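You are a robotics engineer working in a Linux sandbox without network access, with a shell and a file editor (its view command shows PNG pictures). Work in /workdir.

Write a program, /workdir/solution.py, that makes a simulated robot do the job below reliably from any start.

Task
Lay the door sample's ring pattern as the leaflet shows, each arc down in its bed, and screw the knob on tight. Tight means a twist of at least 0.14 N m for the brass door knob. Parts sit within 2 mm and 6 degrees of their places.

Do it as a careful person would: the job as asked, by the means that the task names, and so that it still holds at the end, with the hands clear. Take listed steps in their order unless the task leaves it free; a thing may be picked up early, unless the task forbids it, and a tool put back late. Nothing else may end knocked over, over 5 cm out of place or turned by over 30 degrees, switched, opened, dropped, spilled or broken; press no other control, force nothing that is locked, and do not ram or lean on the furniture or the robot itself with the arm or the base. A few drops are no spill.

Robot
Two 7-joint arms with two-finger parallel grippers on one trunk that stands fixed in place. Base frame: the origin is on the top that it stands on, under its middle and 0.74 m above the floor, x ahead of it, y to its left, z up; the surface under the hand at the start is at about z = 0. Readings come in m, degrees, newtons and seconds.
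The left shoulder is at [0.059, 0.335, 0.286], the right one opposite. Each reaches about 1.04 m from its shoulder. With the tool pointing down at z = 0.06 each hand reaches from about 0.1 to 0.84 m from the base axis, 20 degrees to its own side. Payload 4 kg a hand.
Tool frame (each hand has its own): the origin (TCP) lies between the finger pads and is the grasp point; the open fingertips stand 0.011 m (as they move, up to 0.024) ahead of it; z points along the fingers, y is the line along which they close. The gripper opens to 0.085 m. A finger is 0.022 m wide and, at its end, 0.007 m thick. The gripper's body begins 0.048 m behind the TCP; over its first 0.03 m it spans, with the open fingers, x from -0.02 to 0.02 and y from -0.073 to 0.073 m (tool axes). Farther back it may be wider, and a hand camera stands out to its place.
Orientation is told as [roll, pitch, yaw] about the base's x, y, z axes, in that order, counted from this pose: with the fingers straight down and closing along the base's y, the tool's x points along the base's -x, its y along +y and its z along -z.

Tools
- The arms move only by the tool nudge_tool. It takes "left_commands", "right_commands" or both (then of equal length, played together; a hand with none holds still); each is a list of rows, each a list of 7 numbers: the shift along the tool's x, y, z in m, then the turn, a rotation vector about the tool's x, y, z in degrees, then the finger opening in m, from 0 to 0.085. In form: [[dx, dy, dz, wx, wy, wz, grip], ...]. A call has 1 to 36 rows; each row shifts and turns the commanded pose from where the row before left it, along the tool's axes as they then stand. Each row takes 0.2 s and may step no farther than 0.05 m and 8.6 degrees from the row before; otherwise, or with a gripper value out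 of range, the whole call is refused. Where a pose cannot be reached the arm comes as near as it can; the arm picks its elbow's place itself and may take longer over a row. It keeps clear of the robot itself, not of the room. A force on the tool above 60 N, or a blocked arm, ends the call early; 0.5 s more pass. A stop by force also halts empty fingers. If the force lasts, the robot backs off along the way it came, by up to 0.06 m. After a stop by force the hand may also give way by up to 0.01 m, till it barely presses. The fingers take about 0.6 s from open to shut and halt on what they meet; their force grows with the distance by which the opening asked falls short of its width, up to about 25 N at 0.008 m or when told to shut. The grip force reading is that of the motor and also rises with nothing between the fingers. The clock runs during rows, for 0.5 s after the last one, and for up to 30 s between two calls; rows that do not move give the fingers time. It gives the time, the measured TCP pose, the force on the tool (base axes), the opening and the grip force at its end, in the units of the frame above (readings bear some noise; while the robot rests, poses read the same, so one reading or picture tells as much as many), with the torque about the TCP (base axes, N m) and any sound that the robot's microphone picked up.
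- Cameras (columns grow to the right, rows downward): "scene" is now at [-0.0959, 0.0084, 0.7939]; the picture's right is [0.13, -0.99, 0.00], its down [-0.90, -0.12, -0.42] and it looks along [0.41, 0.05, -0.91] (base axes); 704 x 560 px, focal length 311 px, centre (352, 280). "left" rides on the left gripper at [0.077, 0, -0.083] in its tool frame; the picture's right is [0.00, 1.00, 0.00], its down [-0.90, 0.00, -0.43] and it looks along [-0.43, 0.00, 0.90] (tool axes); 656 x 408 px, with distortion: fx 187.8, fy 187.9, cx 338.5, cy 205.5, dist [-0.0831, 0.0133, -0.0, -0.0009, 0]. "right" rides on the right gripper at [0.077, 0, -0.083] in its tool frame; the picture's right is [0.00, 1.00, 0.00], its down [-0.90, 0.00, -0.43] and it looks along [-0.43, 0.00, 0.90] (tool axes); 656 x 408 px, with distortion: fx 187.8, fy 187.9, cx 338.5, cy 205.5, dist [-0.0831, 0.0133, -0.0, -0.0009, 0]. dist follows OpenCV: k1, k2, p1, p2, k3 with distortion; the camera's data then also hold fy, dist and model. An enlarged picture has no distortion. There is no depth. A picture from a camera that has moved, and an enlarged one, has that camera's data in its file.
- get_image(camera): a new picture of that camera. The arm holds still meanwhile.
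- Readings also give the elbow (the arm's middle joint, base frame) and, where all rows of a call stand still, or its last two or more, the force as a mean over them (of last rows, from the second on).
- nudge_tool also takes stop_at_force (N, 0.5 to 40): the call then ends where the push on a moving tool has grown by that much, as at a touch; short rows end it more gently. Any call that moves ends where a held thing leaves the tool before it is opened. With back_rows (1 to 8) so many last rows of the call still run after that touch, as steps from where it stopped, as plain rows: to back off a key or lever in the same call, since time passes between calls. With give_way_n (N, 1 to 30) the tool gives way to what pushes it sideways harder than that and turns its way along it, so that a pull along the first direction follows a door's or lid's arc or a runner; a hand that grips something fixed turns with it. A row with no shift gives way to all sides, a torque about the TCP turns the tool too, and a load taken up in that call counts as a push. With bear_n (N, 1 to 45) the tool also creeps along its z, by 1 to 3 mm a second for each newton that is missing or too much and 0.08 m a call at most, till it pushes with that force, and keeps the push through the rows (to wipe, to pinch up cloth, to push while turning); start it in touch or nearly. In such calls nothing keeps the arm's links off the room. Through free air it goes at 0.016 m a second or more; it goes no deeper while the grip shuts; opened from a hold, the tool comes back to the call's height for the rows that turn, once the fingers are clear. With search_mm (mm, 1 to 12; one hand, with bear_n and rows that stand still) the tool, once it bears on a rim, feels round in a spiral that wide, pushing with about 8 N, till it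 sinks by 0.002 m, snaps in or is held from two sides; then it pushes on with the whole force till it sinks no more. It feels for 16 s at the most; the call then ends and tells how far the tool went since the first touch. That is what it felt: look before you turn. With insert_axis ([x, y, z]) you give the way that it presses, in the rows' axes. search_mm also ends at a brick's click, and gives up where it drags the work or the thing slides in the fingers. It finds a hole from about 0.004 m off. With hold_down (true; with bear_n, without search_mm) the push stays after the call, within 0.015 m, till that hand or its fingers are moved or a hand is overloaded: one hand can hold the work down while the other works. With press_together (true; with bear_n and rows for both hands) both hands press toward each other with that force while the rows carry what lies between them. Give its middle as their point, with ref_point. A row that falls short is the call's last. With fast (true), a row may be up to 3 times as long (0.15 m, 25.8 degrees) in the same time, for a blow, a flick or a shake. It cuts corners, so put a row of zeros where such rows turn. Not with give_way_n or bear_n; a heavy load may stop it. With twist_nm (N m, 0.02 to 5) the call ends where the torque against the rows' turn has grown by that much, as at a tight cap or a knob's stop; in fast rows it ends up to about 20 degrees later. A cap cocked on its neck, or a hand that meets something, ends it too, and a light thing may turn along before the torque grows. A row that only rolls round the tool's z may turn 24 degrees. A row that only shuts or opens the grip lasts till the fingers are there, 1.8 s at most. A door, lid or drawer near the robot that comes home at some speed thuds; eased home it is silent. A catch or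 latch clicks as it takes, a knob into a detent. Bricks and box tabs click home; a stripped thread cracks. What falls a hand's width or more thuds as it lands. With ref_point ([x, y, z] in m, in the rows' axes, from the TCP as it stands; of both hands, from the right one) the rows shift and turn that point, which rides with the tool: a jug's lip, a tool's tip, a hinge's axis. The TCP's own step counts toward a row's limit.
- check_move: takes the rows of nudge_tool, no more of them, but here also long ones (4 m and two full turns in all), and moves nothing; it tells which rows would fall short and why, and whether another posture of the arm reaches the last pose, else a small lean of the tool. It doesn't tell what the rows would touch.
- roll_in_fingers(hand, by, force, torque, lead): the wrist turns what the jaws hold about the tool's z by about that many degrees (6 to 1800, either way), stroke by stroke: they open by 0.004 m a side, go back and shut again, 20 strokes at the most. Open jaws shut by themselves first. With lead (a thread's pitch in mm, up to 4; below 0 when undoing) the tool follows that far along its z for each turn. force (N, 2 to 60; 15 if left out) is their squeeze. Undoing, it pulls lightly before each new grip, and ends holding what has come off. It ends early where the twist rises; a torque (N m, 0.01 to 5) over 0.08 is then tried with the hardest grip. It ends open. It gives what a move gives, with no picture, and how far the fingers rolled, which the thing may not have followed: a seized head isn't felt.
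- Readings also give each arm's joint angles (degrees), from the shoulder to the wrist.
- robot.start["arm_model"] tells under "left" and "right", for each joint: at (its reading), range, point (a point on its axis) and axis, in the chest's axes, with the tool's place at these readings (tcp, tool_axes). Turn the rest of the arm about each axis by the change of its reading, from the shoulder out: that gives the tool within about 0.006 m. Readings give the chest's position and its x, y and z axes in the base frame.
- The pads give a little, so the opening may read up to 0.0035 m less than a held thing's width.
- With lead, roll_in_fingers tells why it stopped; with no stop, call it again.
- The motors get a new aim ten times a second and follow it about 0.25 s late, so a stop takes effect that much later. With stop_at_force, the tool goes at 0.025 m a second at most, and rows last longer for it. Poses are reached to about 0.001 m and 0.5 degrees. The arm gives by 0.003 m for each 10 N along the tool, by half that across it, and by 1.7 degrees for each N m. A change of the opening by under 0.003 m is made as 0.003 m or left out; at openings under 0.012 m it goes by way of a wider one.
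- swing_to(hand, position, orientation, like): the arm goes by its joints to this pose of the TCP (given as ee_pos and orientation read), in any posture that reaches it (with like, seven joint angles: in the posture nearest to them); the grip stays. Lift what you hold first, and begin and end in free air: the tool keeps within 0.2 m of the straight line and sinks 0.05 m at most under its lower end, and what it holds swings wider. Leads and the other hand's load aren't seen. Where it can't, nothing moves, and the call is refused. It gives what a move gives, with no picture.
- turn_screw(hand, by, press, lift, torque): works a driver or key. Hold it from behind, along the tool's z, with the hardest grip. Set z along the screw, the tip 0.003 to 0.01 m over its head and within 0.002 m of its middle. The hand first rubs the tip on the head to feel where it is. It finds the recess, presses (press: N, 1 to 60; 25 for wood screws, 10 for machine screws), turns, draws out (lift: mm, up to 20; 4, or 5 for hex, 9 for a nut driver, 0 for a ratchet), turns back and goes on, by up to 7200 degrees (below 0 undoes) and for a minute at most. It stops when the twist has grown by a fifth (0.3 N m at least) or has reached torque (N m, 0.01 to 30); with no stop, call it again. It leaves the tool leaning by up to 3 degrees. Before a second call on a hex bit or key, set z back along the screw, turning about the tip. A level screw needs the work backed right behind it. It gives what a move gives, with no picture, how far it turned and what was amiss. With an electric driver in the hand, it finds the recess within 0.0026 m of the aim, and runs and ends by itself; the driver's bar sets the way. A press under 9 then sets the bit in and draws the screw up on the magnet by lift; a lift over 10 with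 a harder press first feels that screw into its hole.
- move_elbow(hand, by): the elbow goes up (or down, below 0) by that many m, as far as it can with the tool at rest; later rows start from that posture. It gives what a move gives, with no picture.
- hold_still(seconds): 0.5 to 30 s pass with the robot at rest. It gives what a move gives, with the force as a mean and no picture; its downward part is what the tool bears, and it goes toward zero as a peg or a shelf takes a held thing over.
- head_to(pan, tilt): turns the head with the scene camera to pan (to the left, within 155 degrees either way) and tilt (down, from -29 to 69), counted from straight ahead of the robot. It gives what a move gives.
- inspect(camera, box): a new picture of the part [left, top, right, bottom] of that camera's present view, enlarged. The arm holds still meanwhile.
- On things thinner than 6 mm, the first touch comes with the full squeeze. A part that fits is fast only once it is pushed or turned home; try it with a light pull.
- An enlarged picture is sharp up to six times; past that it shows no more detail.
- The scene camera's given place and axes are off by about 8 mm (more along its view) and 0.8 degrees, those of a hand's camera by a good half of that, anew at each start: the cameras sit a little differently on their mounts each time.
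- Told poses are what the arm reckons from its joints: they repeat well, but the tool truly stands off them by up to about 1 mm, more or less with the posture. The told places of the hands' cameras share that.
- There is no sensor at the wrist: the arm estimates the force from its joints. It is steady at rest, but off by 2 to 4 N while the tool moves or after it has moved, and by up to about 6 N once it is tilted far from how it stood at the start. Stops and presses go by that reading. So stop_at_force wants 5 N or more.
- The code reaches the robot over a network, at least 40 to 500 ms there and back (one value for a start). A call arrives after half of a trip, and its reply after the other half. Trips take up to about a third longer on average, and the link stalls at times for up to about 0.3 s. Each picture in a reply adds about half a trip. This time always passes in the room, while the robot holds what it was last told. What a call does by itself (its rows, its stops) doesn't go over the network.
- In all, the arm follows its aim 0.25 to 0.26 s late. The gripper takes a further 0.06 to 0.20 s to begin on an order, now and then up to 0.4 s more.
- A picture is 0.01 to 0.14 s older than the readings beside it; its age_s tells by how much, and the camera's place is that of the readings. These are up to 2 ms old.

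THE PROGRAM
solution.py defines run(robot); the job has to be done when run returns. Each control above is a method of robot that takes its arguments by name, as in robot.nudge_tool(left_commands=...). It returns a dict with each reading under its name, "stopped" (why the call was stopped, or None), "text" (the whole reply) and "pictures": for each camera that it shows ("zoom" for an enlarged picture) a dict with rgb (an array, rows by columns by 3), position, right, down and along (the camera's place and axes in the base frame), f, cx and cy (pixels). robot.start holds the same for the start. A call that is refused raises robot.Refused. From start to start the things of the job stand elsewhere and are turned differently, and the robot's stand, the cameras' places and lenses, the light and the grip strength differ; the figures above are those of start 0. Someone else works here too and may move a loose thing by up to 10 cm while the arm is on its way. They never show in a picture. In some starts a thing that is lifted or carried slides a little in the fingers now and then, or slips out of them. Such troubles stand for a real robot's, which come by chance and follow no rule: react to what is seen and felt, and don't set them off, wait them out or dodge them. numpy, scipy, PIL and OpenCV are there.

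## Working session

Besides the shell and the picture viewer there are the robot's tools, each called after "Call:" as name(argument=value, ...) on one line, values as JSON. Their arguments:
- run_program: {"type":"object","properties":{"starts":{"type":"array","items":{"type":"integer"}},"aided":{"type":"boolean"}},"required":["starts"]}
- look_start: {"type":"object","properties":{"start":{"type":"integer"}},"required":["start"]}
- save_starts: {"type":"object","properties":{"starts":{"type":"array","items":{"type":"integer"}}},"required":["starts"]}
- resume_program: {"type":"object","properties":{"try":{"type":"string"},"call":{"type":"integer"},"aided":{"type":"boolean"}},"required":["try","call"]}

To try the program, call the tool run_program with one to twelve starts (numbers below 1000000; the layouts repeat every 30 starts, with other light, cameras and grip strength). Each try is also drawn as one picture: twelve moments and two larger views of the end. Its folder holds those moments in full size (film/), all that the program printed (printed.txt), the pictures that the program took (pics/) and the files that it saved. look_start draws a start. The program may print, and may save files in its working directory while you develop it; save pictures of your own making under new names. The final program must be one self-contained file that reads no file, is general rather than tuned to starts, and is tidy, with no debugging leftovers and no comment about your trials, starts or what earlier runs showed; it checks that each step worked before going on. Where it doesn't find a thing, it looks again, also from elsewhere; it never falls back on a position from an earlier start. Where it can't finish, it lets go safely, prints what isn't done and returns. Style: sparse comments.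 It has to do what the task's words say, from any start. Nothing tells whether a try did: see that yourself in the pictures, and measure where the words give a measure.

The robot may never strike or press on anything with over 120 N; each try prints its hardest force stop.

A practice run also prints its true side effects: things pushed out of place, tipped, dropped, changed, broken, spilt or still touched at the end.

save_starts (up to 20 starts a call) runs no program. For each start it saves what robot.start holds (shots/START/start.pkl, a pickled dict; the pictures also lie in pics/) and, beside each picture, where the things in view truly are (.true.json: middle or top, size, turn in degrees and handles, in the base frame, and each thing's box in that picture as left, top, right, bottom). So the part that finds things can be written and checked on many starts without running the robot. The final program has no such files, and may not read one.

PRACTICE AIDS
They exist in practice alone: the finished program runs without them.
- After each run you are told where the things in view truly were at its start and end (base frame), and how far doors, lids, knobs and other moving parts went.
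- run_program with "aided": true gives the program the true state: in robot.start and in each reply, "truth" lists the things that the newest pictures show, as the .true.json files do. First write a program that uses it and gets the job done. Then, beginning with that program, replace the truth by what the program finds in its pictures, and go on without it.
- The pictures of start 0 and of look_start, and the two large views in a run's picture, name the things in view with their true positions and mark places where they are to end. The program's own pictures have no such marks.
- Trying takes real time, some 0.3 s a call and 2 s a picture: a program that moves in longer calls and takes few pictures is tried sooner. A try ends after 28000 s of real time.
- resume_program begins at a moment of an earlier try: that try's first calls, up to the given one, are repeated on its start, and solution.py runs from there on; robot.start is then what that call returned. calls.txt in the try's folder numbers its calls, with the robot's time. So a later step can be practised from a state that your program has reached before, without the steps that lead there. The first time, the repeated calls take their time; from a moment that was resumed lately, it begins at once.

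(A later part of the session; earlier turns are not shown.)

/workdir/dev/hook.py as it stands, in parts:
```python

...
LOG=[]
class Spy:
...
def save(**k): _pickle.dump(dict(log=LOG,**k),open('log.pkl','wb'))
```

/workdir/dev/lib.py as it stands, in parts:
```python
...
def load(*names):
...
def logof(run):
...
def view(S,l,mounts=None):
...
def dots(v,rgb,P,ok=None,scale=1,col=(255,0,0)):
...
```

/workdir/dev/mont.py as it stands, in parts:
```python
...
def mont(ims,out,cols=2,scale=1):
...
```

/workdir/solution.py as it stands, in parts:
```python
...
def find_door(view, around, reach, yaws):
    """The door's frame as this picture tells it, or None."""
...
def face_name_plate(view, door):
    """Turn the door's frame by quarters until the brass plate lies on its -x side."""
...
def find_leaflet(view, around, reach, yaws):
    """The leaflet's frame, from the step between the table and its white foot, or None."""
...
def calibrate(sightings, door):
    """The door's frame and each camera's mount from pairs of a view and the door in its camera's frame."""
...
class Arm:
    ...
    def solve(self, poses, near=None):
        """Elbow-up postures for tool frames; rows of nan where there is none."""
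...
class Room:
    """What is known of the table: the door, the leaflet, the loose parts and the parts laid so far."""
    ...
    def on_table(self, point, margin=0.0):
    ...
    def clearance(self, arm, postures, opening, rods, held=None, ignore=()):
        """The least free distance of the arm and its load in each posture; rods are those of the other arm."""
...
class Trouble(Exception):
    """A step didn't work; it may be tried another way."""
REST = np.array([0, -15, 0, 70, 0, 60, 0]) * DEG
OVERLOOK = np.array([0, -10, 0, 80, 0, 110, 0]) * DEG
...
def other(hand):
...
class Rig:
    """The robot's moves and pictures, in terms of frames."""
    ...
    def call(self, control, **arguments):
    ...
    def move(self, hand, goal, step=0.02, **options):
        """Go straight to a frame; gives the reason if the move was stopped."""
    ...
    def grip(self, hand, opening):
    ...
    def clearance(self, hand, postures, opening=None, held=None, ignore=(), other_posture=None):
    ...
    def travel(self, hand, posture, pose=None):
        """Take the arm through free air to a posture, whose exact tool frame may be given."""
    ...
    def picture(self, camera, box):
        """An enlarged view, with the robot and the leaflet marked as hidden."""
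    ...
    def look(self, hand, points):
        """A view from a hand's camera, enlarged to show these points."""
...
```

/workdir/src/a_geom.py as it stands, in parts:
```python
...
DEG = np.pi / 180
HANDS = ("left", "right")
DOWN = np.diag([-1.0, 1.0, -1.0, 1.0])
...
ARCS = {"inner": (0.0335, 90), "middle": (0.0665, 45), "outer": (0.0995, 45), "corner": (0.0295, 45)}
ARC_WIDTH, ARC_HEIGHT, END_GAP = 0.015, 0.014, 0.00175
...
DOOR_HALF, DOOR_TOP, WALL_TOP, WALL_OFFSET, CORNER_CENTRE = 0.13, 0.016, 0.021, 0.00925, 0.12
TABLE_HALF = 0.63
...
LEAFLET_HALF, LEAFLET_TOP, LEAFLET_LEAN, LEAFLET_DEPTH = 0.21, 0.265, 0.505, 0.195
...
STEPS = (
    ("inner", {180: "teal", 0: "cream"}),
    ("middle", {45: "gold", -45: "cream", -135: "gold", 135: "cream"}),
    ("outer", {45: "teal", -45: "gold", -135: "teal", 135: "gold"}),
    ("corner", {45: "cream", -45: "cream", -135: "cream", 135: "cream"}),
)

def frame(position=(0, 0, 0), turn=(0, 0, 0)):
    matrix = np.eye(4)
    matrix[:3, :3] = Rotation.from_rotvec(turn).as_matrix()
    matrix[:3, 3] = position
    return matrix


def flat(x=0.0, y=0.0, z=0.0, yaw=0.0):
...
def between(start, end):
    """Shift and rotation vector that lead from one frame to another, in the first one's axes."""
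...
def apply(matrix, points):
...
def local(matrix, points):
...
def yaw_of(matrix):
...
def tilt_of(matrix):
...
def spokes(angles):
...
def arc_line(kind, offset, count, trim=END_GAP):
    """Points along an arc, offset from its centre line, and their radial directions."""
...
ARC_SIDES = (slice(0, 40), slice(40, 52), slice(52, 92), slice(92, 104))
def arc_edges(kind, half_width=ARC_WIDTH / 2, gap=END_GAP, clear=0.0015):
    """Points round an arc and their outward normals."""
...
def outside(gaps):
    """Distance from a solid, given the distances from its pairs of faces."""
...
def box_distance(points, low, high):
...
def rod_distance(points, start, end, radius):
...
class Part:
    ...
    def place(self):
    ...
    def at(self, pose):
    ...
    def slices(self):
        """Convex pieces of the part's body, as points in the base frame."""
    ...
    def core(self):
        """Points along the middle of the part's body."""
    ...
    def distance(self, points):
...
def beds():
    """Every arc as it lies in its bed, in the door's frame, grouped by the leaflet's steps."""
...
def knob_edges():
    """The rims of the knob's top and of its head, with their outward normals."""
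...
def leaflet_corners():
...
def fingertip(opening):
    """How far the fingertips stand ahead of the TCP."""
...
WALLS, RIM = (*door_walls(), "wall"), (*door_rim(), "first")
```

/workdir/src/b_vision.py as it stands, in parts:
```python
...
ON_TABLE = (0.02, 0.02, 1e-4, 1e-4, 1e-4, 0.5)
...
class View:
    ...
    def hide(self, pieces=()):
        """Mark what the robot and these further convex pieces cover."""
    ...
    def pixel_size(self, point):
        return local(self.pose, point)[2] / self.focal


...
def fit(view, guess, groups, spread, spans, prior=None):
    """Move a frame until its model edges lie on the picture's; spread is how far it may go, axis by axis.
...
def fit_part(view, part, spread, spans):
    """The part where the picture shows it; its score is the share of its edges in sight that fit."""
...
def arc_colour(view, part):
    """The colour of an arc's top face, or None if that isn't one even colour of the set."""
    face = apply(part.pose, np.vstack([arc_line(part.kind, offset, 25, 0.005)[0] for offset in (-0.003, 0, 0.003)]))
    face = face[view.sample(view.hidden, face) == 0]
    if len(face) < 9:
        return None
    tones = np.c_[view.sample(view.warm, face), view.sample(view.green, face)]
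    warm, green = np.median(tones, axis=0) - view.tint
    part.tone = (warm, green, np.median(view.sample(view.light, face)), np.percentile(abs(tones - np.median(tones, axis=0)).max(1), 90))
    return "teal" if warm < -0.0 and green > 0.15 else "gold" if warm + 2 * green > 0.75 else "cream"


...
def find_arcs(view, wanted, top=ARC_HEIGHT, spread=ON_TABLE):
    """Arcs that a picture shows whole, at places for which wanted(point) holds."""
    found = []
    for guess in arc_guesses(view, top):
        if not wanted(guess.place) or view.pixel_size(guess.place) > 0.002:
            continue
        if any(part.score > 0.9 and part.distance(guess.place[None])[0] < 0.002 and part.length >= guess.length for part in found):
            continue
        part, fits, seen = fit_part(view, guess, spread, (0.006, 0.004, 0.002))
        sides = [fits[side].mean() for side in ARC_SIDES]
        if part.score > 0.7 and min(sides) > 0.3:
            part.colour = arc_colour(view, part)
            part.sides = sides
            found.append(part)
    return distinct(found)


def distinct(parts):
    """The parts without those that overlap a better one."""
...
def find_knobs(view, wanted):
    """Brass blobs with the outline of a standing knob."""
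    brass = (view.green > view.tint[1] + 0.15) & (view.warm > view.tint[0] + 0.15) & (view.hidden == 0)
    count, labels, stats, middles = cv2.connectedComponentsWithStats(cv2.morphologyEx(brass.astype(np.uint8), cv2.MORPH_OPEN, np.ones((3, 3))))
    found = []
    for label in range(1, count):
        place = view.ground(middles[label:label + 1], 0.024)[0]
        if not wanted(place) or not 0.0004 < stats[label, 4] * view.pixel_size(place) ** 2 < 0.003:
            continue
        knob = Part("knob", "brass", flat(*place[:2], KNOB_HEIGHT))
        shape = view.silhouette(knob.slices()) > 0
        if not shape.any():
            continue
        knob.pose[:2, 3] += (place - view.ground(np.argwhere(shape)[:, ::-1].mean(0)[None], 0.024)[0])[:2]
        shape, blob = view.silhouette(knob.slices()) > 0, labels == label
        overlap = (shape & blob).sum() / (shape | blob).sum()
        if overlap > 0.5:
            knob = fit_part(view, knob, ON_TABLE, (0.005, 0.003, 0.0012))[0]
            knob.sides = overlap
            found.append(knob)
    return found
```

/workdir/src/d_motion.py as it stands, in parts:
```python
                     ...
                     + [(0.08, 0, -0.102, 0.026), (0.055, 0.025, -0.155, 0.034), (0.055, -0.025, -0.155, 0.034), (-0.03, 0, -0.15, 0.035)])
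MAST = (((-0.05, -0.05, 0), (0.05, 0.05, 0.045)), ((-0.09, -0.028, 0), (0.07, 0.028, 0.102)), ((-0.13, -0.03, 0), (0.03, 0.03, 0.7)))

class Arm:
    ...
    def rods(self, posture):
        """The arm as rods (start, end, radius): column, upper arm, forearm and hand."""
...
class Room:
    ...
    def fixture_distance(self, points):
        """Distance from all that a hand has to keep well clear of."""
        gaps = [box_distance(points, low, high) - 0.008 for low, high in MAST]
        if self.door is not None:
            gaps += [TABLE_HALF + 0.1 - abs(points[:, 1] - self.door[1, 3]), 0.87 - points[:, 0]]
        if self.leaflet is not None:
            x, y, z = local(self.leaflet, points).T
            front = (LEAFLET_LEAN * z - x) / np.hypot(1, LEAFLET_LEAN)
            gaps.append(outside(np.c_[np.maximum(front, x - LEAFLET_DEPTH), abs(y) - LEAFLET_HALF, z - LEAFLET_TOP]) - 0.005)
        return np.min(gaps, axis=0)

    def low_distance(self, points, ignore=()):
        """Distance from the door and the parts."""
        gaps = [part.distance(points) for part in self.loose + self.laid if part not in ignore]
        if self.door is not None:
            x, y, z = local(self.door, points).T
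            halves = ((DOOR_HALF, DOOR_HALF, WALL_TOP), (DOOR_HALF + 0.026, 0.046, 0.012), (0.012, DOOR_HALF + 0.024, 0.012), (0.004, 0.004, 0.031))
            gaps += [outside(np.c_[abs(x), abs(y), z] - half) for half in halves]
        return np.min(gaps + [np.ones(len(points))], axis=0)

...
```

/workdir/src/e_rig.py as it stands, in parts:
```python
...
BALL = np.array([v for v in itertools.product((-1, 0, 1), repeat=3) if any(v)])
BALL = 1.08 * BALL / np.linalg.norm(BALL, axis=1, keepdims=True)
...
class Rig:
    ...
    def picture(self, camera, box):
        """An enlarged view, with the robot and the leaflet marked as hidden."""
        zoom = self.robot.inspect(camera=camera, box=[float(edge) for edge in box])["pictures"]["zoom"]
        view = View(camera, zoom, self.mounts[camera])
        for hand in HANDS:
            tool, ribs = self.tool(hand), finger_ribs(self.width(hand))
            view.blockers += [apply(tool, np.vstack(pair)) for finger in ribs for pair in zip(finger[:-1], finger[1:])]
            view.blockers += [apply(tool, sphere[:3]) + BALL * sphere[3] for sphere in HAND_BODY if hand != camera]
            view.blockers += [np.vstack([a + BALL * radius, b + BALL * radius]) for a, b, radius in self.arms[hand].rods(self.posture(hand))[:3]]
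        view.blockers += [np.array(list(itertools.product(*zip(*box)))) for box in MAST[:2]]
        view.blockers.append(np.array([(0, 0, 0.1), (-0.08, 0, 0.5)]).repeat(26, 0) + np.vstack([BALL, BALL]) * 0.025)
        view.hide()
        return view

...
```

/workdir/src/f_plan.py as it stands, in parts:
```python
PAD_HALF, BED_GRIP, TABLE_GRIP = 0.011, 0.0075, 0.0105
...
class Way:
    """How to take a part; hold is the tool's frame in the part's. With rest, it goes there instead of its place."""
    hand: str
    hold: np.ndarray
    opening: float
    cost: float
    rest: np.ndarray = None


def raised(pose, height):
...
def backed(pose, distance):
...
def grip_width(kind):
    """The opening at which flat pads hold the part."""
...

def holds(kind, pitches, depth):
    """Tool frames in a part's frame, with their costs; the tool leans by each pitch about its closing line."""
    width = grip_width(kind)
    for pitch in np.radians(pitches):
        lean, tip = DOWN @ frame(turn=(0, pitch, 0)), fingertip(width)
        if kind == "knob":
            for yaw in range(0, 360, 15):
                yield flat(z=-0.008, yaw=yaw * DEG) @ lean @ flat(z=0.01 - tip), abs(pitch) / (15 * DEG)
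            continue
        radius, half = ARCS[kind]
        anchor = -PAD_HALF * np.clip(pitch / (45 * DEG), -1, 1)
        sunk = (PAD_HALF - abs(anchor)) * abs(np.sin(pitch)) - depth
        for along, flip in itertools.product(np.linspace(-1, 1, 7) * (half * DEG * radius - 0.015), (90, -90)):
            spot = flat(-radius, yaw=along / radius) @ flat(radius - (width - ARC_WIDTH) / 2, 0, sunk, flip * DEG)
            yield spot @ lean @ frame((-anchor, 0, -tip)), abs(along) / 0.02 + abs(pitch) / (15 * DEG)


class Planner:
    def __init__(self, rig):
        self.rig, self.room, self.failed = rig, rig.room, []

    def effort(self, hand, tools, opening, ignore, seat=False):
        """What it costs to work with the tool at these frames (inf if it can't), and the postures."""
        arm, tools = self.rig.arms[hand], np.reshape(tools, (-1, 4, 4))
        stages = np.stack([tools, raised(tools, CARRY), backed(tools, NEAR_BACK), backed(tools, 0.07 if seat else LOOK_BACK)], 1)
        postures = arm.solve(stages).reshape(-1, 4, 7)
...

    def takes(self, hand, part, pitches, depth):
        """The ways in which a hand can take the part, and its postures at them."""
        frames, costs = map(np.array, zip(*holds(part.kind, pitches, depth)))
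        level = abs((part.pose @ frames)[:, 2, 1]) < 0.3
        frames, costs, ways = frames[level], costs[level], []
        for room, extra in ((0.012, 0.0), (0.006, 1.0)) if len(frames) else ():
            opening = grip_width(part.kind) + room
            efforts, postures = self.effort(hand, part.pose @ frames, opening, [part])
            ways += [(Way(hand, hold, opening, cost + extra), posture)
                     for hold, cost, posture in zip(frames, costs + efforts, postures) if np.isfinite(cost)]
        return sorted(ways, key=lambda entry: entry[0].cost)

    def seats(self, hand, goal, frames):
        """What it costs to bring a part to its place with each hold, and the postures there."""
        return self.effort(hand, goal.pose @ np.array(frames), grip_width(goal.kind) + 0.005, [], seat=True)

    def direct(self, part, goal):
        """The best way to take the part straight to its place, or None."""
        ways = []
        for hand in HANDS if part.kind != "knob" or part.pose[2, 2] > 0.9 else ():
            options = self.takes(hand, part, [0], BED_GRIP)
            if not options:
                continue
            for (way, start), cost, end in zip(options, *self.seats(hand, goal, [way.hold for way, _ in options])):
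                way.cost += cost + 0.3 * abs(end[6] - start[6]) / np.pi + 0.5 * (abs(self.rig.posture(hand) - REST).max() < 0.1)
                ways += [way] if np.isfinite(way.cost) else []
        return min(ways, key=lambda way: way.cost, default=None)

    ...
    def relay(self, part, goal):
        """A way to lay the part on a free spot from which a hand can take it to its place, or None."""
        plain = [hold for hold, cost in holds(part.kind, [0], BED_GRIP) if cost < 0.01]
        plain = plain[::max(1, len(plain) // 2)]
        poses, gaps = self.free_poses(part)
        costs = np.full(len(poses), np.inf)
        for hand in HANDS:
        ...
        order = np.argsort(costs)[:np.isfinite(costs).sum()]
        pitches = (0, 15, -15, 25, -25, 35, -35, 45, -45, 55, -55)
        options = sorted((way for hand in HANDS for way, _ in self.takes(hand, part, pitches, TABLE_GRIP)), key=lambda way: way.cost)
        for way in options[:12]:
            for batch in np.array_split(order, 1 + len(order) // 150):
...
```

View /workdir/v/a.png

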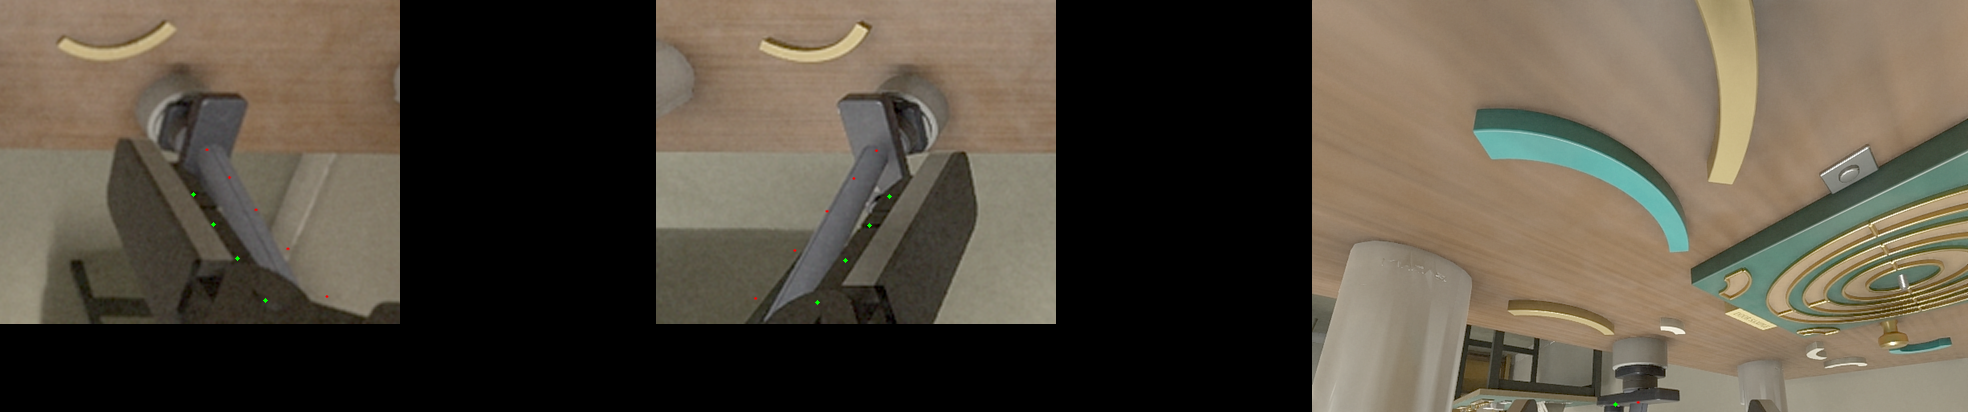

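```bash
cd /workdir; python3 - <<'E'
p='src/d_motion.py';s=open(p).read()
s=s.replace('''MAST = (((-0.05, -0.05, 0), (0.05, 0.05, 0.045)), ((-0.09, -0.028, 0), (0.07, 0.028, 0.102)), ((-0.13, -0.03, 0), (0.03, 0.03, 0.7)))''',
'''MAST_BOXES = (((-0.048, -0.048, 0), (0.048, 0.048, 0.042)), ((-0.09, -0.027, 0), (0.069, 0.027, 0.101)))
MAST_ROD = (np.array([0, 0, 0.1]), np.array([-0.1, 0, 0.7]), 0.025)
DOOR_BOXES = (((-DOOR_HALF, -DOOR_HALF, 0), (DOOR_HALF, DOOR_HALF, DOOR_TOP)), ((-0.122, -0.122, 0), (0.122, 0.122, WALL_TOP)),
              ((-0.156, -0.046, 0), (0, 0.046, 0.012)), ((-0.012, -0.154, 0), (0.012, 0.154, 0.008)), ((-0.003, -0.003, 0), (0.003, 0.003, 0.031)))''')
s=s.replace("gaps = [box_distance(points, low, high) - 0.008 for low, high in MAST]","gaps = [box_distance(points, *box) - 0.006 for box in MAST_BOXES] + [rod_distance(points, *MAST_ROD) - 0.015]")
s=s.replace('''            x, y, z = local(self.door, points).T
            halves = ((DOOR_HALF, DOOR_HALF, WALL_TOP), (DOOR_HALF + 0.026, 0.046, 0.012), (0.012, DOOR_HALF + 0.024, 0.012), (0.004, 0.004, 0.031))
            gaps += [outside(np.c_[abs(x), abs(y), z] - half) for half in halves]
''','''            gaps += [box_distance(local(self.door, points), *box) for box in DOOR_BOXES]
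''')
s=s.replace("abs(y) - LEAFLET_HALF, z","abs(y) - LEAFLET_HALF - 0.005, z")
open(p,'w').write(s)
p='src/e_rig.py';s=open(p).read()
i=s.index("            view.blockers += [np.vstack([a + BALL");j=s.index("        view.hide()")
s=s[:i]+'''        rods = [rod for hand in HANDS for rod in self.arms[hand].rods(self.posture(hand))[:3]] + [MAST_ROD]
        view.blockers += [np.vstack([start + BALL * radius, end + BALL * radius]) for start, end, radius in rods]
        view.blockers += [np.array(list(itertools.product(*zip(*box)))) for box in MAST_BOXES]
'''+s[j:]
open(p,'w').write(s)
p='src/f_plan.py';s=open(p).read()
i=s.index("def holds(");j=s.index("class Planner")
s=s[:i]+'''def pinch(spot, width, depth, pitch):
    """The tool's frame for pads that reach so deep under a spot, leaning by pitch about their closing line."""
    anchor = -PAD_HALF * np.clip(pitch / (45 * DEG), -1, 1)
    sunk = (PAD_HALF - abs(anchor)) * abs(np.sin(pitch)) - depth
    return spot @ flat(z=sunk) @ DOWN @ frame(turn=(0, pitch, 0)) @ frame((-anchor, 0, -fingertip(width)))


def holds(kind, seating):
    """Ways to hold a part as (tool's frame in the part's, width, cost); with seating, only those fit to seat it."""
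    width = grip_width(kind)
    for pitch in np.radians([0] if seating else [0, 15, -15, 25, -25, 35, -35, 45, -45, 55, -55]):
        cost = abs(pitch) / (15 * DEG)
        if kind == "knob":
            for yaw in range(0, 360, 15):
                yield flat(z=-0.008, yaw=yaw * DEG) @ DOWN @ frame(turn=(0, pitch, 0)) @ flat(z=0.01 - fingertip(width)), width, cost
            continue
        radius, half = ARCS[kind]
        depths = [(BED_GRIP, 0)] if seating else [(TABLE_GRIP, 0)] + [(0.0055, 1.5)] * (pitch == 0)
        for along, flip, (depth, extra) in itertools.product(np.linspace(-1, 1, 7) * (half * DEG * radius - 0.014), (90, -90), depths):
            spot = flat(-radius, yaw=along / radius) @ flat(radius - (width - ARC_WIDTH) / 2, yaw=flip * DEG)
            yield pinch(spot, width, depth, pitch), width, cost + extra + abs(along) / 0.02
        if kind == "corner" and not seating:
            x, y, _ = arc_line(kind, ARC_WIDTH / 2, 2)[0][1]
            for shift, flip in itertools.product((0, 0.005, -0.005), (0, np.pi)):
                yield pinch(flat(x + shift, yaw=flip), 2 * y, TABLE_GRIP, pitch), 2 * y, cost + 3 + 100 * abs(shift)


'''+s[j:]
s=s.replace('''    hold: np.ndarray
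    opening: float''','''    hold: np.ndarray
    width: float
    opening: float''')
i=s.index("    def takes(");j=s.index("    def seats(")
s=s[:i]+'''    def takes(self, hand, part, seating):
        """The ways in which a hand can take the part, each with its posture."""
        frames, widths, costs = map(np.array, zip(*holds(part.kind, seating)))
        level = abs((part.pose @ frames)[:, 2, 1]) < 0.3
        ways = []
        for width, (play, extra) in itertools.product(np.unique(widths[level]), ((0.012, 0.0), (0.005, 1.0))):
            some = level & (widths == width)
            efforts, postures = self.effort(hand, part.pose @ frames[some], width + play, [part])
            ways += [(Way(hand, hold, width, width + play, cost + extra), posture)
                     for hold, cost, posture in zip(frames[some], costs[some] + efforts, postures) if np.isfinite(cost)]
        return ways

'''+s[j:]
s=s.replace("self.takes(hand, part, [0], BED_GRIP)","self.takes(hand, part, True)")
s=s.replace("[hold for hold, cost in holds(part.kind, [0], BED_GRIP) if cost < 0.01]","[hold for hold, _, cost in holds(part.kind, True) if cost < 0.01]")
s=s.replace("        pitches = (0, 15, -15, 25, -25, 35, -35, 45, -45, 55, -55)\n","")
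s=s.replace("self.takes(hand, part, pitches, TABLE_GRIP)","self.takes(hand, part, False)")
open(p,'w').write(s)
E
cd dev; (python3 t8.py 0 2 5 6 8 > /tmp/a.txt 2>&1 &); python3 t8.py 13 14 16 19 > /tmp/b.txt 2>&1; sleep 15; cat /tmp/a.txt /tmp/b.txt
```

```text
Traceback (most recent call last):
  File "/workdir/dev/t8.py", line 20, in <module>
    p=c[0];w=P.relay(p,goal)
             ~~~~~~~^^^^^^^^
  File "/workdir/src/f_plan.py", line 130, in relay
    options = sorted((way for hand in HANDS for way, _ in self.takes(hand, part, False)), key=lambda way: way.cost)
  File "/workdir/src/f_plan.py", line 130, in <genexpr>
    options = sorted((way for hand in HANDS for way, _ in self.takes(hand, part, False)), key=lambda way: way.cost)
                                                          ~~~~~~~~~~^^^^^^^^^^^^^^^^^^^
  File "/workdir/src/f_plan.py", line 85, in takes
    frames, widths, costs = map(np.array, zip(*holds(part.kind, seating)))
                                          ~~~^^^^^^^^^^^^^^^^^^^^^^^^^^^^
  File "/workdir/src/f_plan.py", line 51, in holds
    depths = [(BED_GRIP, 0)] if seating else [(TABLE_GRIP, 0)] + [(0.0055, 1.5)] * (pitch == 0)
                                                                 ~~~~~~~~~~~~~~~~^~~~~~~~~~~~~~
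TypeError: can't multiply sequence by non-int of type 'numpy.bool'
Traceback (most recent call last):
  File "/workdir/dev/t8.py", line 20, in <module>
    p=c[0];w=P.relay(p,goal)
             ~~~~~~~^^^^^^^^
  File "/workdir/src/f_plan.py", line 130, in relay
    options = sorted((way for hand in HANDS for way, _ in self.takes(hand, part, False)), key=lambda way: way.cost)
  File "/workdir/src/f_plan.py", line 130, in <genexpr>
    options = sorted((way for hand in HANDS for way, _ in self.takes(hand, part, False)), key=lambda way: way.cost)
                                                          ~~~~~~~~~~^^^^^^^^^^^^^^^^^^^
  File "/workdir/src/f_plan.py", line 85, in takes
    frames, widths, costs = map(np.array, zip(*holds(part.kind, seating)))
                                          ~~~^^^^^^^^^^^^^^^^^^^^^^^^^^^^
  File "/workdir/src/f_plan.py", line 51, in holds
    depths = [(BED_GRIP, 0)] if seating else [(TABLE_GRIP, 0)] + [(0.0055, 1.5)] * (pitch == 0)
                                                                 ~~~~~~~~~~~~~~~~^~~~~~~~~~~~~~
TypeError: can't multiply sequence by non-int of type 'numpy.bool'
```

```bash
cd /workdir; sed -i 's/else \[(TABLE_GRIP, 0)\] + \[(0.0055, 1.5)\] \* (pitch == 0)/else [(TABLE_GRIP, 0)] if pitch else [(TABLE_GRIP, 0), (0.0055, 1.5)]/' src/f_plan.py
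cd dev; python3 t8.py 0 2 5 6 8 > /tmp/a.txt 2>&1 & cd /workdir/dev; python3 t8.py 13 14 16 19 > /tmp/b.txt 2>&1; wait; cat /tmp/a.txt /tmp/b.txt
```

```text
0 [0.36 0.  ] 7 r1 [r t15 c2] r0 r2 r0 l2 l0 r0 r0 r2 l0 l0 [r t15 c2] [l t25 c3] l0
2 [ 0.36 -0.2 ] 6 r0 [r t25 c3] r1 r0 r2 r0 l0 r0 l0 r0 r0 r0 l0 l0 r0
5 [0.36 0.1 ] 9 [l t15 c3] r0 l0 l0 l0 [r t25 c3] l0 l0 [l t35 c3] l2 l0 l0 l0 [r t0 c6] r1
6 [ 0.31 -0.05] 13 r0 [r t25 c3] r0 r0 [r t35 c5] r0 l0 r0 l0 [l t25 c3] r0 r0 l1 [r t15 c2] [l t15 c1]
8 [0.36 0.  ] 5 l1 r1 r0 l0 l3 l1 l0 r0 r1 l0 l0 l0 l0 [l t25 c3] l0
13 [0.36 0.  ] 6 r0 r7 r1 l0 [r t25 c3] r2 r0 l0 l0 r0 l0 r3 [l t25 c3] [l t35 c4] l0
14 [ 0.36 -0.2 ] 13 r0 r3 r1 r0 [l t25 c5] r0 r0 r0 [l t25 c3] l0 r0 r0 [r t0 c1] [l t35 c5] [r t35 c2]
16 [0.36 0.  ] 9 l0 [l t15 c2] r0 r0 r3 [r t25 c3] r0 r0 l0 r1 l0 l0 l1 [l t25 c3] l0
19 [0.36 0.1 ] 9 r0 l0 r0 r0 r1 l1 l0 l0 r1 l1 l0 l0 [r t0 c4] [l t35 c4] l0
```

```bash
cd /workdir; python3 - <<'E'
p='src/b_vision.py';s=open(p).read()
s=s.replace('''    return "teal" if warm < -0.0 and green > 0.15 else "gold" if warm + 2 * green > 0.75 else "cream"''',
'''    if warm < 0 and green > 0.17:
        return "teal"
    if warm > 0.1 and green > 0.17 and green + warm / 4 > 0.26:
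        return "gold"
    return "cream" if -0.1 < warm < 0.45 and -0.05 < green < 0.2 else None''')
s=s.replace('''            part.sides = sides
            found.append(part)
''','''            found += [part] if part.colour in COLOURS[part.kind] else []
''')
s=s.replace("if part.score > 0.7 and min(sides) > 0.3:","if part.score > 0.78 and min(sides) > 0.4:")
s=s.replace('''            knob.sides = overlap
            found.append(knob)
''','''            found += [knob] if knob.score > 0.65 else []
''')
open(p,'w').write(s)
p='src/a_geom.py';s=open(p).read()
s=s.replace('''

def frame(position''','''COLOURS = {kind: set(colours.values()) for kind, colours in STEPS}


def frame(position''')
open(p,'w').write(s)
E
cat > src/g_job.py <<'E'


class Lookout:
    """Keeps the room up to date from the cameras."""

    def __init__(self, rig):
        self.rig, self.room = rig, rig.room

    def scene(self, pan, tilt):
        self.rig.call("head_to", pan=pan, tilt=tilt)
        lens = self.rig.lenses["scene"]
        middle = np.array([lens["cx"], lens["cy"]])
        return self.rig.picture("scene", np.r_[middle * (1 - lens["f"] / 640), middle * (1 + lens["f"] / 640)])

    def find_fixtures(self):
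        """Find the door and the leaflet; gives the view and the door as seen in it."""
        for hand in HANDS:
            self.rig.travel(hand, OVERLOOK)
        bases = [flat(0.35, 0, z, yaw * DEG) for yaw in range(-45, 45, 5) for z in (-0.02, 0, 0.02)]
        for pan, tilt in ((0, 58), (20, 54), (-20, 54), (0, 48), (0, 66)):
            view = self.scene(pan, tilt)
            door = find_door(view, bases, 0.33)
            leaflet = None if door is None else find_leaflet(view, flat(door[0, 3] + 0.2, door[1, 3]))
            if leaflet is not None:
                door = face_name_plate(view, door)
                self.room.door, self.room.leaflet = flat(*door[:2, 3], 0, yaw_of(door)), leaflet
                return view, np.linalg.inv(view.pose) @ door
        raise Trouble("the door and its leaflet weren't found")

    def sight_door(self, hand):
        """Look at the door from three sides; gives each view with the door as seen in it."""
        rig, door, sightings = self.rig, self.room.door, []
        rig.travel(other(hand), REST)
        poses = [door @ flat(z=0.13, yaw=yaw * DEG) @ DOWN @ flat(-0.03) for yaw in range(0, 360, 45)]
        spots = [(posture, pose) for posture, pose in zip(rig.arms[hand].solve(poses), poses)
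                 if np.isfinite(posture).all() and rig.clearance(hand, posture)[0] > 0.02]
        for twist in np.radians([-90, 0, 90, 135, 45, -45]):
            if len(sightings) == 3 or not spots:
                break
            rig.travel(hand, *spots.pop(np.argmin([abs(posture[6] - twist) for posture, _ in spots])))
            view = rig.look(hand, apply(door, spokes(np.arange(8) * np.pi / 4) * 0.135 + (0, 0, DOOR_TOP)))
            seen = find_door(view, [raised(door, z) for z in np.linspace(-0.03, 0.03, 16)], 0.05)
            if seen is not None:
                sightings.append((view, np.linalg.inv(view.pose) @ seen))
        if len(sightings) < 2:
            raise Trouble(f"the {hand} camera didn't make out the door")
        return sightings

    def get_bearings(self):
        """Find everything, and calibrate the cameras on the door."""
        sightings = [self.find_fixtures()]
        views = [sightings[0][0]] + self.overlook(0)
        for hand in HANDS:
            sightings += self.sight_door(hand)
        self.room.door, self.rig.mounts = calibrate(sightings, self.room.door)
        for view in views:
            view.mount = self.rig.mounts[view.camera]
            view.hide()
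        self.find_leaflet_again(views[0])
        self.room.loose = distinct([part for view in views for part in self.find_parts(view)])

    def find_leaflet_again(self, view):
        leaflet = find_leaflet(view, self.room.leaflet)
        if leaflet is not None:
            self.room.leaflet = leaflet

    def overlook(self, number):
        """Views of the whole table; each number stands for other viewpoints."""
        swivel, lean = ((0, 0), (30, 15), (-15, 30), (55, 5))[number % 4]
        views = []
        for hand, side in zip(HANDS, (1, -1)):
            try:
                self.rig.travel(hand, OVERLOOK + np.radians([side * swivel, lean, 0, -lean, 0, 0, 0]))
            except Trouble:
                continue
        for hand, side in zip(HANDS, (1, -1)):
            for xs in ((0.0, 0.34), (0.26, 0.62 + lean / 200)):
                views.append(self.rig.look(hand, [(x, self.room.door[1, 3] + side * y, 0) for x in xs for y in (0.02, TABLE_HALF)]))
        return views + [self.scene(pan, 54) for pan in (30, -30)]

    def survey(self, number):
        views = self.overlook(number) + [self.scene(0, 58)]
        self.find_leaflet_again(views[-1])
        self.room.loose = distinct([part for view in views for part in self.find_parts(view)])

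    def find_parts(self, view):
        """The parts that lie on the table in a view."""
        def wanted(point):
            return self.room.on_table(point) and abs(local(self.room.door, point)[:2]).max() > DOOR_HALF

        view.hide([apply(self.room.leaflet @ flat(0.004), leaflet_corners())])
        return find_arcs(view, wanted) + find_knobs(view, wanted)

    def notice(self, view):
        """Bring the loose parts up to date with a close view."""
        found = self.find_parts(view)
        for part in self.room.loose:
            if any(new.distance(part.core()).min() < 0 for new in found):
                continue
            fitted, _, seen = fit_part(view, part, ON_TABLE, (0.004, 0.002))
            if seen.mean() < 0.4:
                found.append(part)
            elif fitted.score > 0.6:
                found.append(fitted)
        self.room.loose = found

    def look_at(self, hand, part, margin):
        """Look at a loose part again; gives it as it now lies, or None if it isn't where it was."""
        self.notice(self.rig.look(hand, surroundings(part, margin)))
        for seen in self.room.loose:
            if seen.name == part.name and departure(part, seen) < 0.012:
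                return seen.at(flat(*seen.place, yaw_of(part.pose))) if part.kind == "knob" else seen
        return None


def surroundings(part, margin):
    return (part.core()[:, None] + BALL * (margin, margin, 0.01) + (0, 0, 0.005)).reshape(-1, 3)


def departure(part, moved):
    """How far a part has moved, at the most."""
    return np.linalg.norm(moved.core() - part.core(), axis=1).max()


class Job:
    def __init__(self, robot):
        self.room = Room()
        self.rig = Rig(robot, self.room)
        self.lookout, self.planner = Lookout(self.rig), Planner(self.rig)

    def go(self, hand, pose):
        posture = self.rig.arms[hand].solve(pose)[0]
        if not np.isfinite(posture).all():
            raise Trouble(f"out of the {hand} arm's reach")
        self.rig.travel(hand, posture, pose)

    def carried(self, hand):
        return self.rig.held[hand].at(self.rig.tool(hand) @ self.rig.held[hand].pose)

    def take(self, part, way):
        """Pick the part up; gives False if it has been moved."""
        rig, hand = self.rig, way.hand
        rig.travel(other(hand), REST)
        rig.grip(hand, way.opening)
        self.go(hand, backed(part.pose @ way.hold, LOOK_BACK))
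        seen = self.lookout.look_at(hand, part, 0.06)
        if seen:
            rig.move(hand, backed(seen.pose @ way.hold, NEAR_BACK))
            seen = self.lookout.look_at(hand, seen, 0.03)
        if not seen:
            rig.move(hand, backed(part.pose @ way.hold, LOOK_BACK))
            self.lookout.notice(rig.look(hand, surroundings(part, 0.16)))
            return False
        grasp = seen.pose @ way.hold
        rig.move(hand, backed(grasp, 0.016))
        if rig.move(hand, grasp, stop_at_force=10):
            raise Trouble(f"the fingers met something beside the {part.name}")
        note('down', mm(grasp, rig.tool(hand)))
        rig.grip(hand, 0.0)
        note('width', part.name, way.width, rig.width(hand), rig.reading[hand + '_finger_force'], 'moved', round(departure(part, seen), 4))
        if not -0.006 < rig.width(hand) - way.width < 0.003:
            raise Trouble(f"the fingers didn't close on the {part.name}")
        self.room.loose = [loose for loose in self.room.loose if loose.distance(seen.core()).min() > 0]
        view = rig.look(hand, surroundings(seen, 0.015))
        gripped = fit_part(view, seen, ON_TABLE, (0.004, 0.002, 0.001))[0]
        note('gripped', round(gripped.score, 2), mm(seen.pose, gripped.pose))
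        rig.held[hand] = gripped.at(np.linalg.inv(rig.tool(hand)) @ gripped.pose)
        rig.move(hand, raised(rig.aim[hand], max(0.02, CARRY - seen.place[2] + seen.height)))
        return True

    def let_go(self, hand):
        rig = self.rig
        rig.grip(hand, rig.width(hand) + 0.008)
        rig.held[hand] = None

    def put_down(self, hand, pose):
        rig, part = self.rig, self.rig.held[hand]
        tool = pose @ np.linalg.inv(part.pose)
        self.go(hand, raised(tool, CARRY))
        rig.move(hand, raised(tool, 0.008))
        rig.move(hand, tool, stop_at_force=8)
        self.room.loose.append(part.at(pose))
        self.let_go(hand)
        rig.move(hand, backed(rig.aim[hand], LOOK_BACK))
        self.lookout.notice(rig.look(hand, surroundings(part.at(pose), 0.05)))

    def locate_door(self, view, covers):
        view.hide([piece for part in covers + self.room.laid for piece in part.slices()])
        door, fits, seen = fit(view, self.room.door, [WALLS, RIM], (0.001, 0.001, 0.0005, 0.002, 0.002, 0.003), (0.002, 0.0015))
        note('  door', fits.sum(), seen.sum(), mm(self.room.door, door))
        view.hide()
        return door

    def line_up(self, hand, goal):
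        """Look at the held part over its place; gives the tool's frame that would seat it."""
        rig, part = self.rig, self.carried(hand)
        view = rig.look(hand, np.vstack([surroundings(part, 0.012), surroundings(goal, 0.035)]))
        fitted, fits, seen = fit_part(view, part, (0.002, 0.002, 0.001, 0.02, 0.02, 0.03), (0.003, 0.0015, 0.001))
        note('  held', round(fitted.score, 2), [int(fits[s].sum()) for s in ARC_SIDES], mm(part.pose, fitted.pose))
        rig.held[hand] = part.at(np.linalg.inv(rig.tool(hand)) @ fitted.pose)
        door = self.locate_door(view, [fitted])
        return door @ np.linalg.inv(self.room.door) @ goal.pose @ np.linalg.inv(rig.held[hand].pose)

    def lay(self, hand, bed):
        rig = self.rig
        self.go(hand, raised(bed.pose @ np.linalg.inv(rig.held[hand].pose), CARRY - DOOR_TOP))
        rig.move(hand, raised(self.line_up(hand, bed), 0.011))
        note('  low', mm(rig.aim[hand], rig.tool(hand)))
        seat = self.line_up(hand, bed)
        stopped = rig.move(hand, raised(seat, -0.0005), stop_at_force=8)
        note('  seat', bool(stopped), mm(seat, rig.tool(hand)), rig.reading[hand + '_wrist_force'])
        self.let_go(hand)
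        rig.move(hand, raised(rig.aim[hand], 0.06))
        view = rig.look(hand, surroundings(bed, 0.04))
        door = self.locate_door(view, [bed])
        there = bed.at(door @ np.linalg.inv(self.room.door) @ bed.pose)
        fitted, fits, seen = fit_part(view, there, ON_TABLE, (0.003, 0.0015))
        note('  laid', round(fitted.score, 2), mm(there.pose, fitted.pose), arc_colour(view, fitted))
        self.room.laid.append(bed)

    def fetch(self, goal):
        """Get a part for this place into a hand that can bring it there; gives the hand."""
        for attempt in range(8):
            parts = [part for part in self.room.loose if part.name == goal.name]
            if not parts:
                self.lookout.survey(attempt)
                continue
            ways = [(way, part) for part in parts for way in [self.planner.direct(part, goal)] if way]
            ways = ways or [(way, part) for part in parts for way in [self.planner.relay(part, goal)] if way]
            if not ways:
                raise Trouble(f"no way to take the {goal.name}")
            way, part = min(ways, key=lambda entry: entry[0].cost)
            note('==', part.name, way.hand, round(way.cost, 1), 'direct' if way.rest is None else 'relay', round(tilt_of(way.hold) / DEG), self.rig.reading['t'])
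            if not self.take(part, way):
                note('moved')
                continue
            if way.rest is None:
                return way.hand
            self.put_down(way.hand, way.rest)
        raise Trouble(f"the {goal.name} wasn't found")
E
cat >> dev/hook.py <<'E'
def mm(a,b): return ' '.join('%.1f'%x for x in between(a,b)*np.r_[[1e3]*3,[1/DEG]*3])
NOTES=open('notes.txt','w')
def note(*a): print(*a,'#%d'%len(LOG),file=NOTES,flush=True)
E
cat > dev/x2.py <<'E'
def run(robot):
    import traceback
    job=Job(Spy(robot))
    try:
        job.lookout.get_bearings()
        print(len(job.room.loose))
        for bed in sum(beds(),[]):
            bed=bed.at(job.room.door@bed.pose)
            job.lay(job.fetch(bed),bed)
    except Exception: print(traceback.format_exc()[-900:])
    save(door=job.room.door,mounts=job.rig.mounts,leaflet=job.room.leaflet)
E
cat src/[a-g]_*.py dev/hook.py dev/x2.py > solution.py
```

```text
(no output)
```

Call:
run_program(starts=[0], aided=true)

```text
start 0: the program ran to its end; ended at 148 s after 66 calls; force stops 0; side effects: none; picture: runs/012_start0/film.png
truly, at the start (base frame, m): cream inner arc middle [0.208, -0.43, 0.007], turned -31.0 degrees; teal inner arc middle [0.325, -0.379, 0.007], turned 160.0 degrees; gold middle arc middle [0.439, -0.443, 0.007], turned -167.0 degrees; cream middle arc middle [0.199, -0.273, 0.007], turned 76.0 degrees; gold middle arc middle [0.442, -0.219, 0.007], turned -72.0 degrees; cream middle arc middle [0.516, -0.089, 0.007], turned 77.0 degrees; teal outer arc middle [0.268, 0.242, 0.007], turned -89.0 degrees; gold outer arc middle [0.06, 0.17, 0.007], turned -87.0 degrees; teal outer arc middle [0.593, 0.408, 0.007], turned 47.0 degrees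; gold outer arc middle [0.344, 0.267, 0.007], turned -103.0 degrees; cream corner arc middle [0.397, 0.403, 0.007], turned 127.0 degrees; cream corner arc middle [0.122, 0.041, 0.007], turned -89.0 degrees; cream corner arc middle [0.475, 0.251, 0.007], turned -21.0 degrees; cream corner arc middle [0.158, 0.514, 0.007], turned -31.0 degrees; brass door knob middle [0.319, -0.202, 0.019], turned -48.0 degrees; door sample leaflet middle [0.659, 0.027, 0.133], turned -91.0 degrees
truly, at the end (base frame, m): cream inner arc middle [0.488, -0.534, 0.007], turned 44.0 degrees; teal inner arc middle [0.339, 0.0, 0.025], turned 90.0 degrees; gold middle arc middle [0.439, -0.443, 0.007], turned -167.0 degrees; cream middle arc middle [0.199, -0.273, 0.007], turned 76.0 degrees; gold middle arc middle [0.442, -0.219, 0.007], turned -72.0 degrees; cream middle arc middle [0.516, -0.089, 0.007], turned 77.0 degrees; teal outer arc middle [0.268, 0.242, 0.007], turned -89.0 degrees; gold outer arc middle [0.06, 0.17, 0.007], turned -87.0 degrees; teal outer arc middle [0.593, 0.408, 0.007], turned 47.0 degrees; gold outer arc middle [0.344, 0.267, 0.007], turned -103.0 degrees; cream corner arc middle [0.397, 0.403, 0.007], turned 127.0 degrees; cream corner arc middle [0.122, 0.041, 0.007], turned -89.0 degrees; cream corner arc middle [0.475, 0.251, 0.007], turned -21.0 degrees; brass door knob middle [0.319, -0.202, 0.019], turned -48.0 degrees
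15
^^^^^^^^^^^^^^^^^^^^
  File "solution.py", line 360, in fit_part
    pose, fits, seen = fit(view, part.pose, [(*edges, "strongest" if part.kind == "knob" else "first")], spread, spans)
                       ~~~^^^^^^^^^^^^^^^^^^^^^^^^^^^^^^^^^^^^^^^^^^^^^^^^^^^^^^^^^^^^^^^^^^^^^^^^^^^^^^^^^^^^^^^^^^^^^
  File "solution.py", line 337, in fit
    searches = [find_edges(view, apply(pose, line), normals @ pose[:3, :3].T, span, style) for line, normals, style in groups]
                ~~~~~~~~~~^^^^^^^^^^^^^^^^^^^^^^^^^^^^^^^^^^^^^^^^^^^^^^^^^^^^^^^^^^^^^^^^
  File "solution.py", line 306, in find_edges
    tangent = view.project(points + step * np.cross(normals, np.linalg.svd(normals[::3])[2][2])) - pixels[:, half]
                                                                                                   ~~~~~~^^^^^^^^^
IndexError: index -60 is out of bounds for axis 1 with size 0
```

```bash
cd /workdir; cat runs/012_start0/notes.txt; sed -i 's/return local(self.pose, point)\[2\] \/ self.focal/return max(0.03, local(self.pose, point)[2]) \/ self.focal/' src/b_vision.py
cd dev; cat > show.py <<'E'
from lib import *
import sys
S=load();L=logof(sys.argv[1]);ims=[]
for i in map(int,sys.argv[2:]):
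    l=L['log'][i];v=view(S,l);im=l['pic']['rgb'].copy();print(i,l['h'],l['tag'],round(l['pic']['f']))
    c,_=cv2.findContours(v.hidden,cv2.RETR_LIST,cv2.CHAIN_APPROX_NONE);cv2.drawContours(im,c,-1,(255,0,255),1)
    E=lambda k:(S.knob_edges() if k=='knob' else S.arc_edges(k))[0]
    for k,c,p in l['loose']+l['laid']: im=dots(v,im,S.apply(p,E(k)))
    for k,c,p in l['held']:
        rig=types.SimpleNamespace(reading=l['r']);im=dots(v,im,S.apply(S.Rig.tool(rig,l['h'])@p,E(k)),col=(0,255,255))
    ims.append(im)
mont(ims,'../v/a.png',cols=min(3,len(ims)))
E
python3 show.py 012 13 14 15 16 17 18
```

```text
== teal inner arc right 1.2 direct 0 78.3 #13
down -0.4 -0.0 0.2 0.1 -0.2 -0.2 #15
width teal inner arc 0.017441562021220505 0.0172 25.1 moved 0.002 #15
gripped 0.7 -0.3 0.2 -0.0 0.0 0.0 -1.2 #16
  held 0.76 [11, 0, 12, 12] -0.0 0.1 -0.2 0.0 -0.0 0.6 #17
  door 284 318 -0.4 -0.6 0.2 0.1 -0.2 0.2 #17
  low -0.1 -0.4 0.3 -0.1 -0.0 -0.2 #17
  held 0.87 [8, 0, 21, 12] 0.5 -0.0 -0.4 0.3 -0.0 0.7 #18
  door 229 237 -0.6 -0.6 0.2 0.1 -0.3 0.1 #18
  seat True 0.1 0.2 -3.1 0.1 -0.1 -0.1 [-0.4, -0.5, 1.9] #18
  door 299 331 -0.1 -0.4 0.3 0.1 -0.2 0.3 #19
  laid 0.79 -0.0 -0.3 -0.0 0.0 -0.0 0.2 teal #19
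== cream inner arc right 1.9 relay 15 115.5 #19
down -0.4 -0.2 0.2 -0.1 -0.1 0.0 #21
width cream inner arc 0.017441562021220505 0.0176 25.3 moved 0.0008 #21
gripped 0.98 0.2 -0.3 -0.0 -0.0 0.0 -2.3 #22
13 right look/look_at/take/fetch 498
14 right look/look_at/take/fetch 583
15 right look/take/fetch/run 641
16 right look/line_up/lay/run 469
17 right look/line_up/lay/run 459
18 right look/lay/run/<module> 541
```

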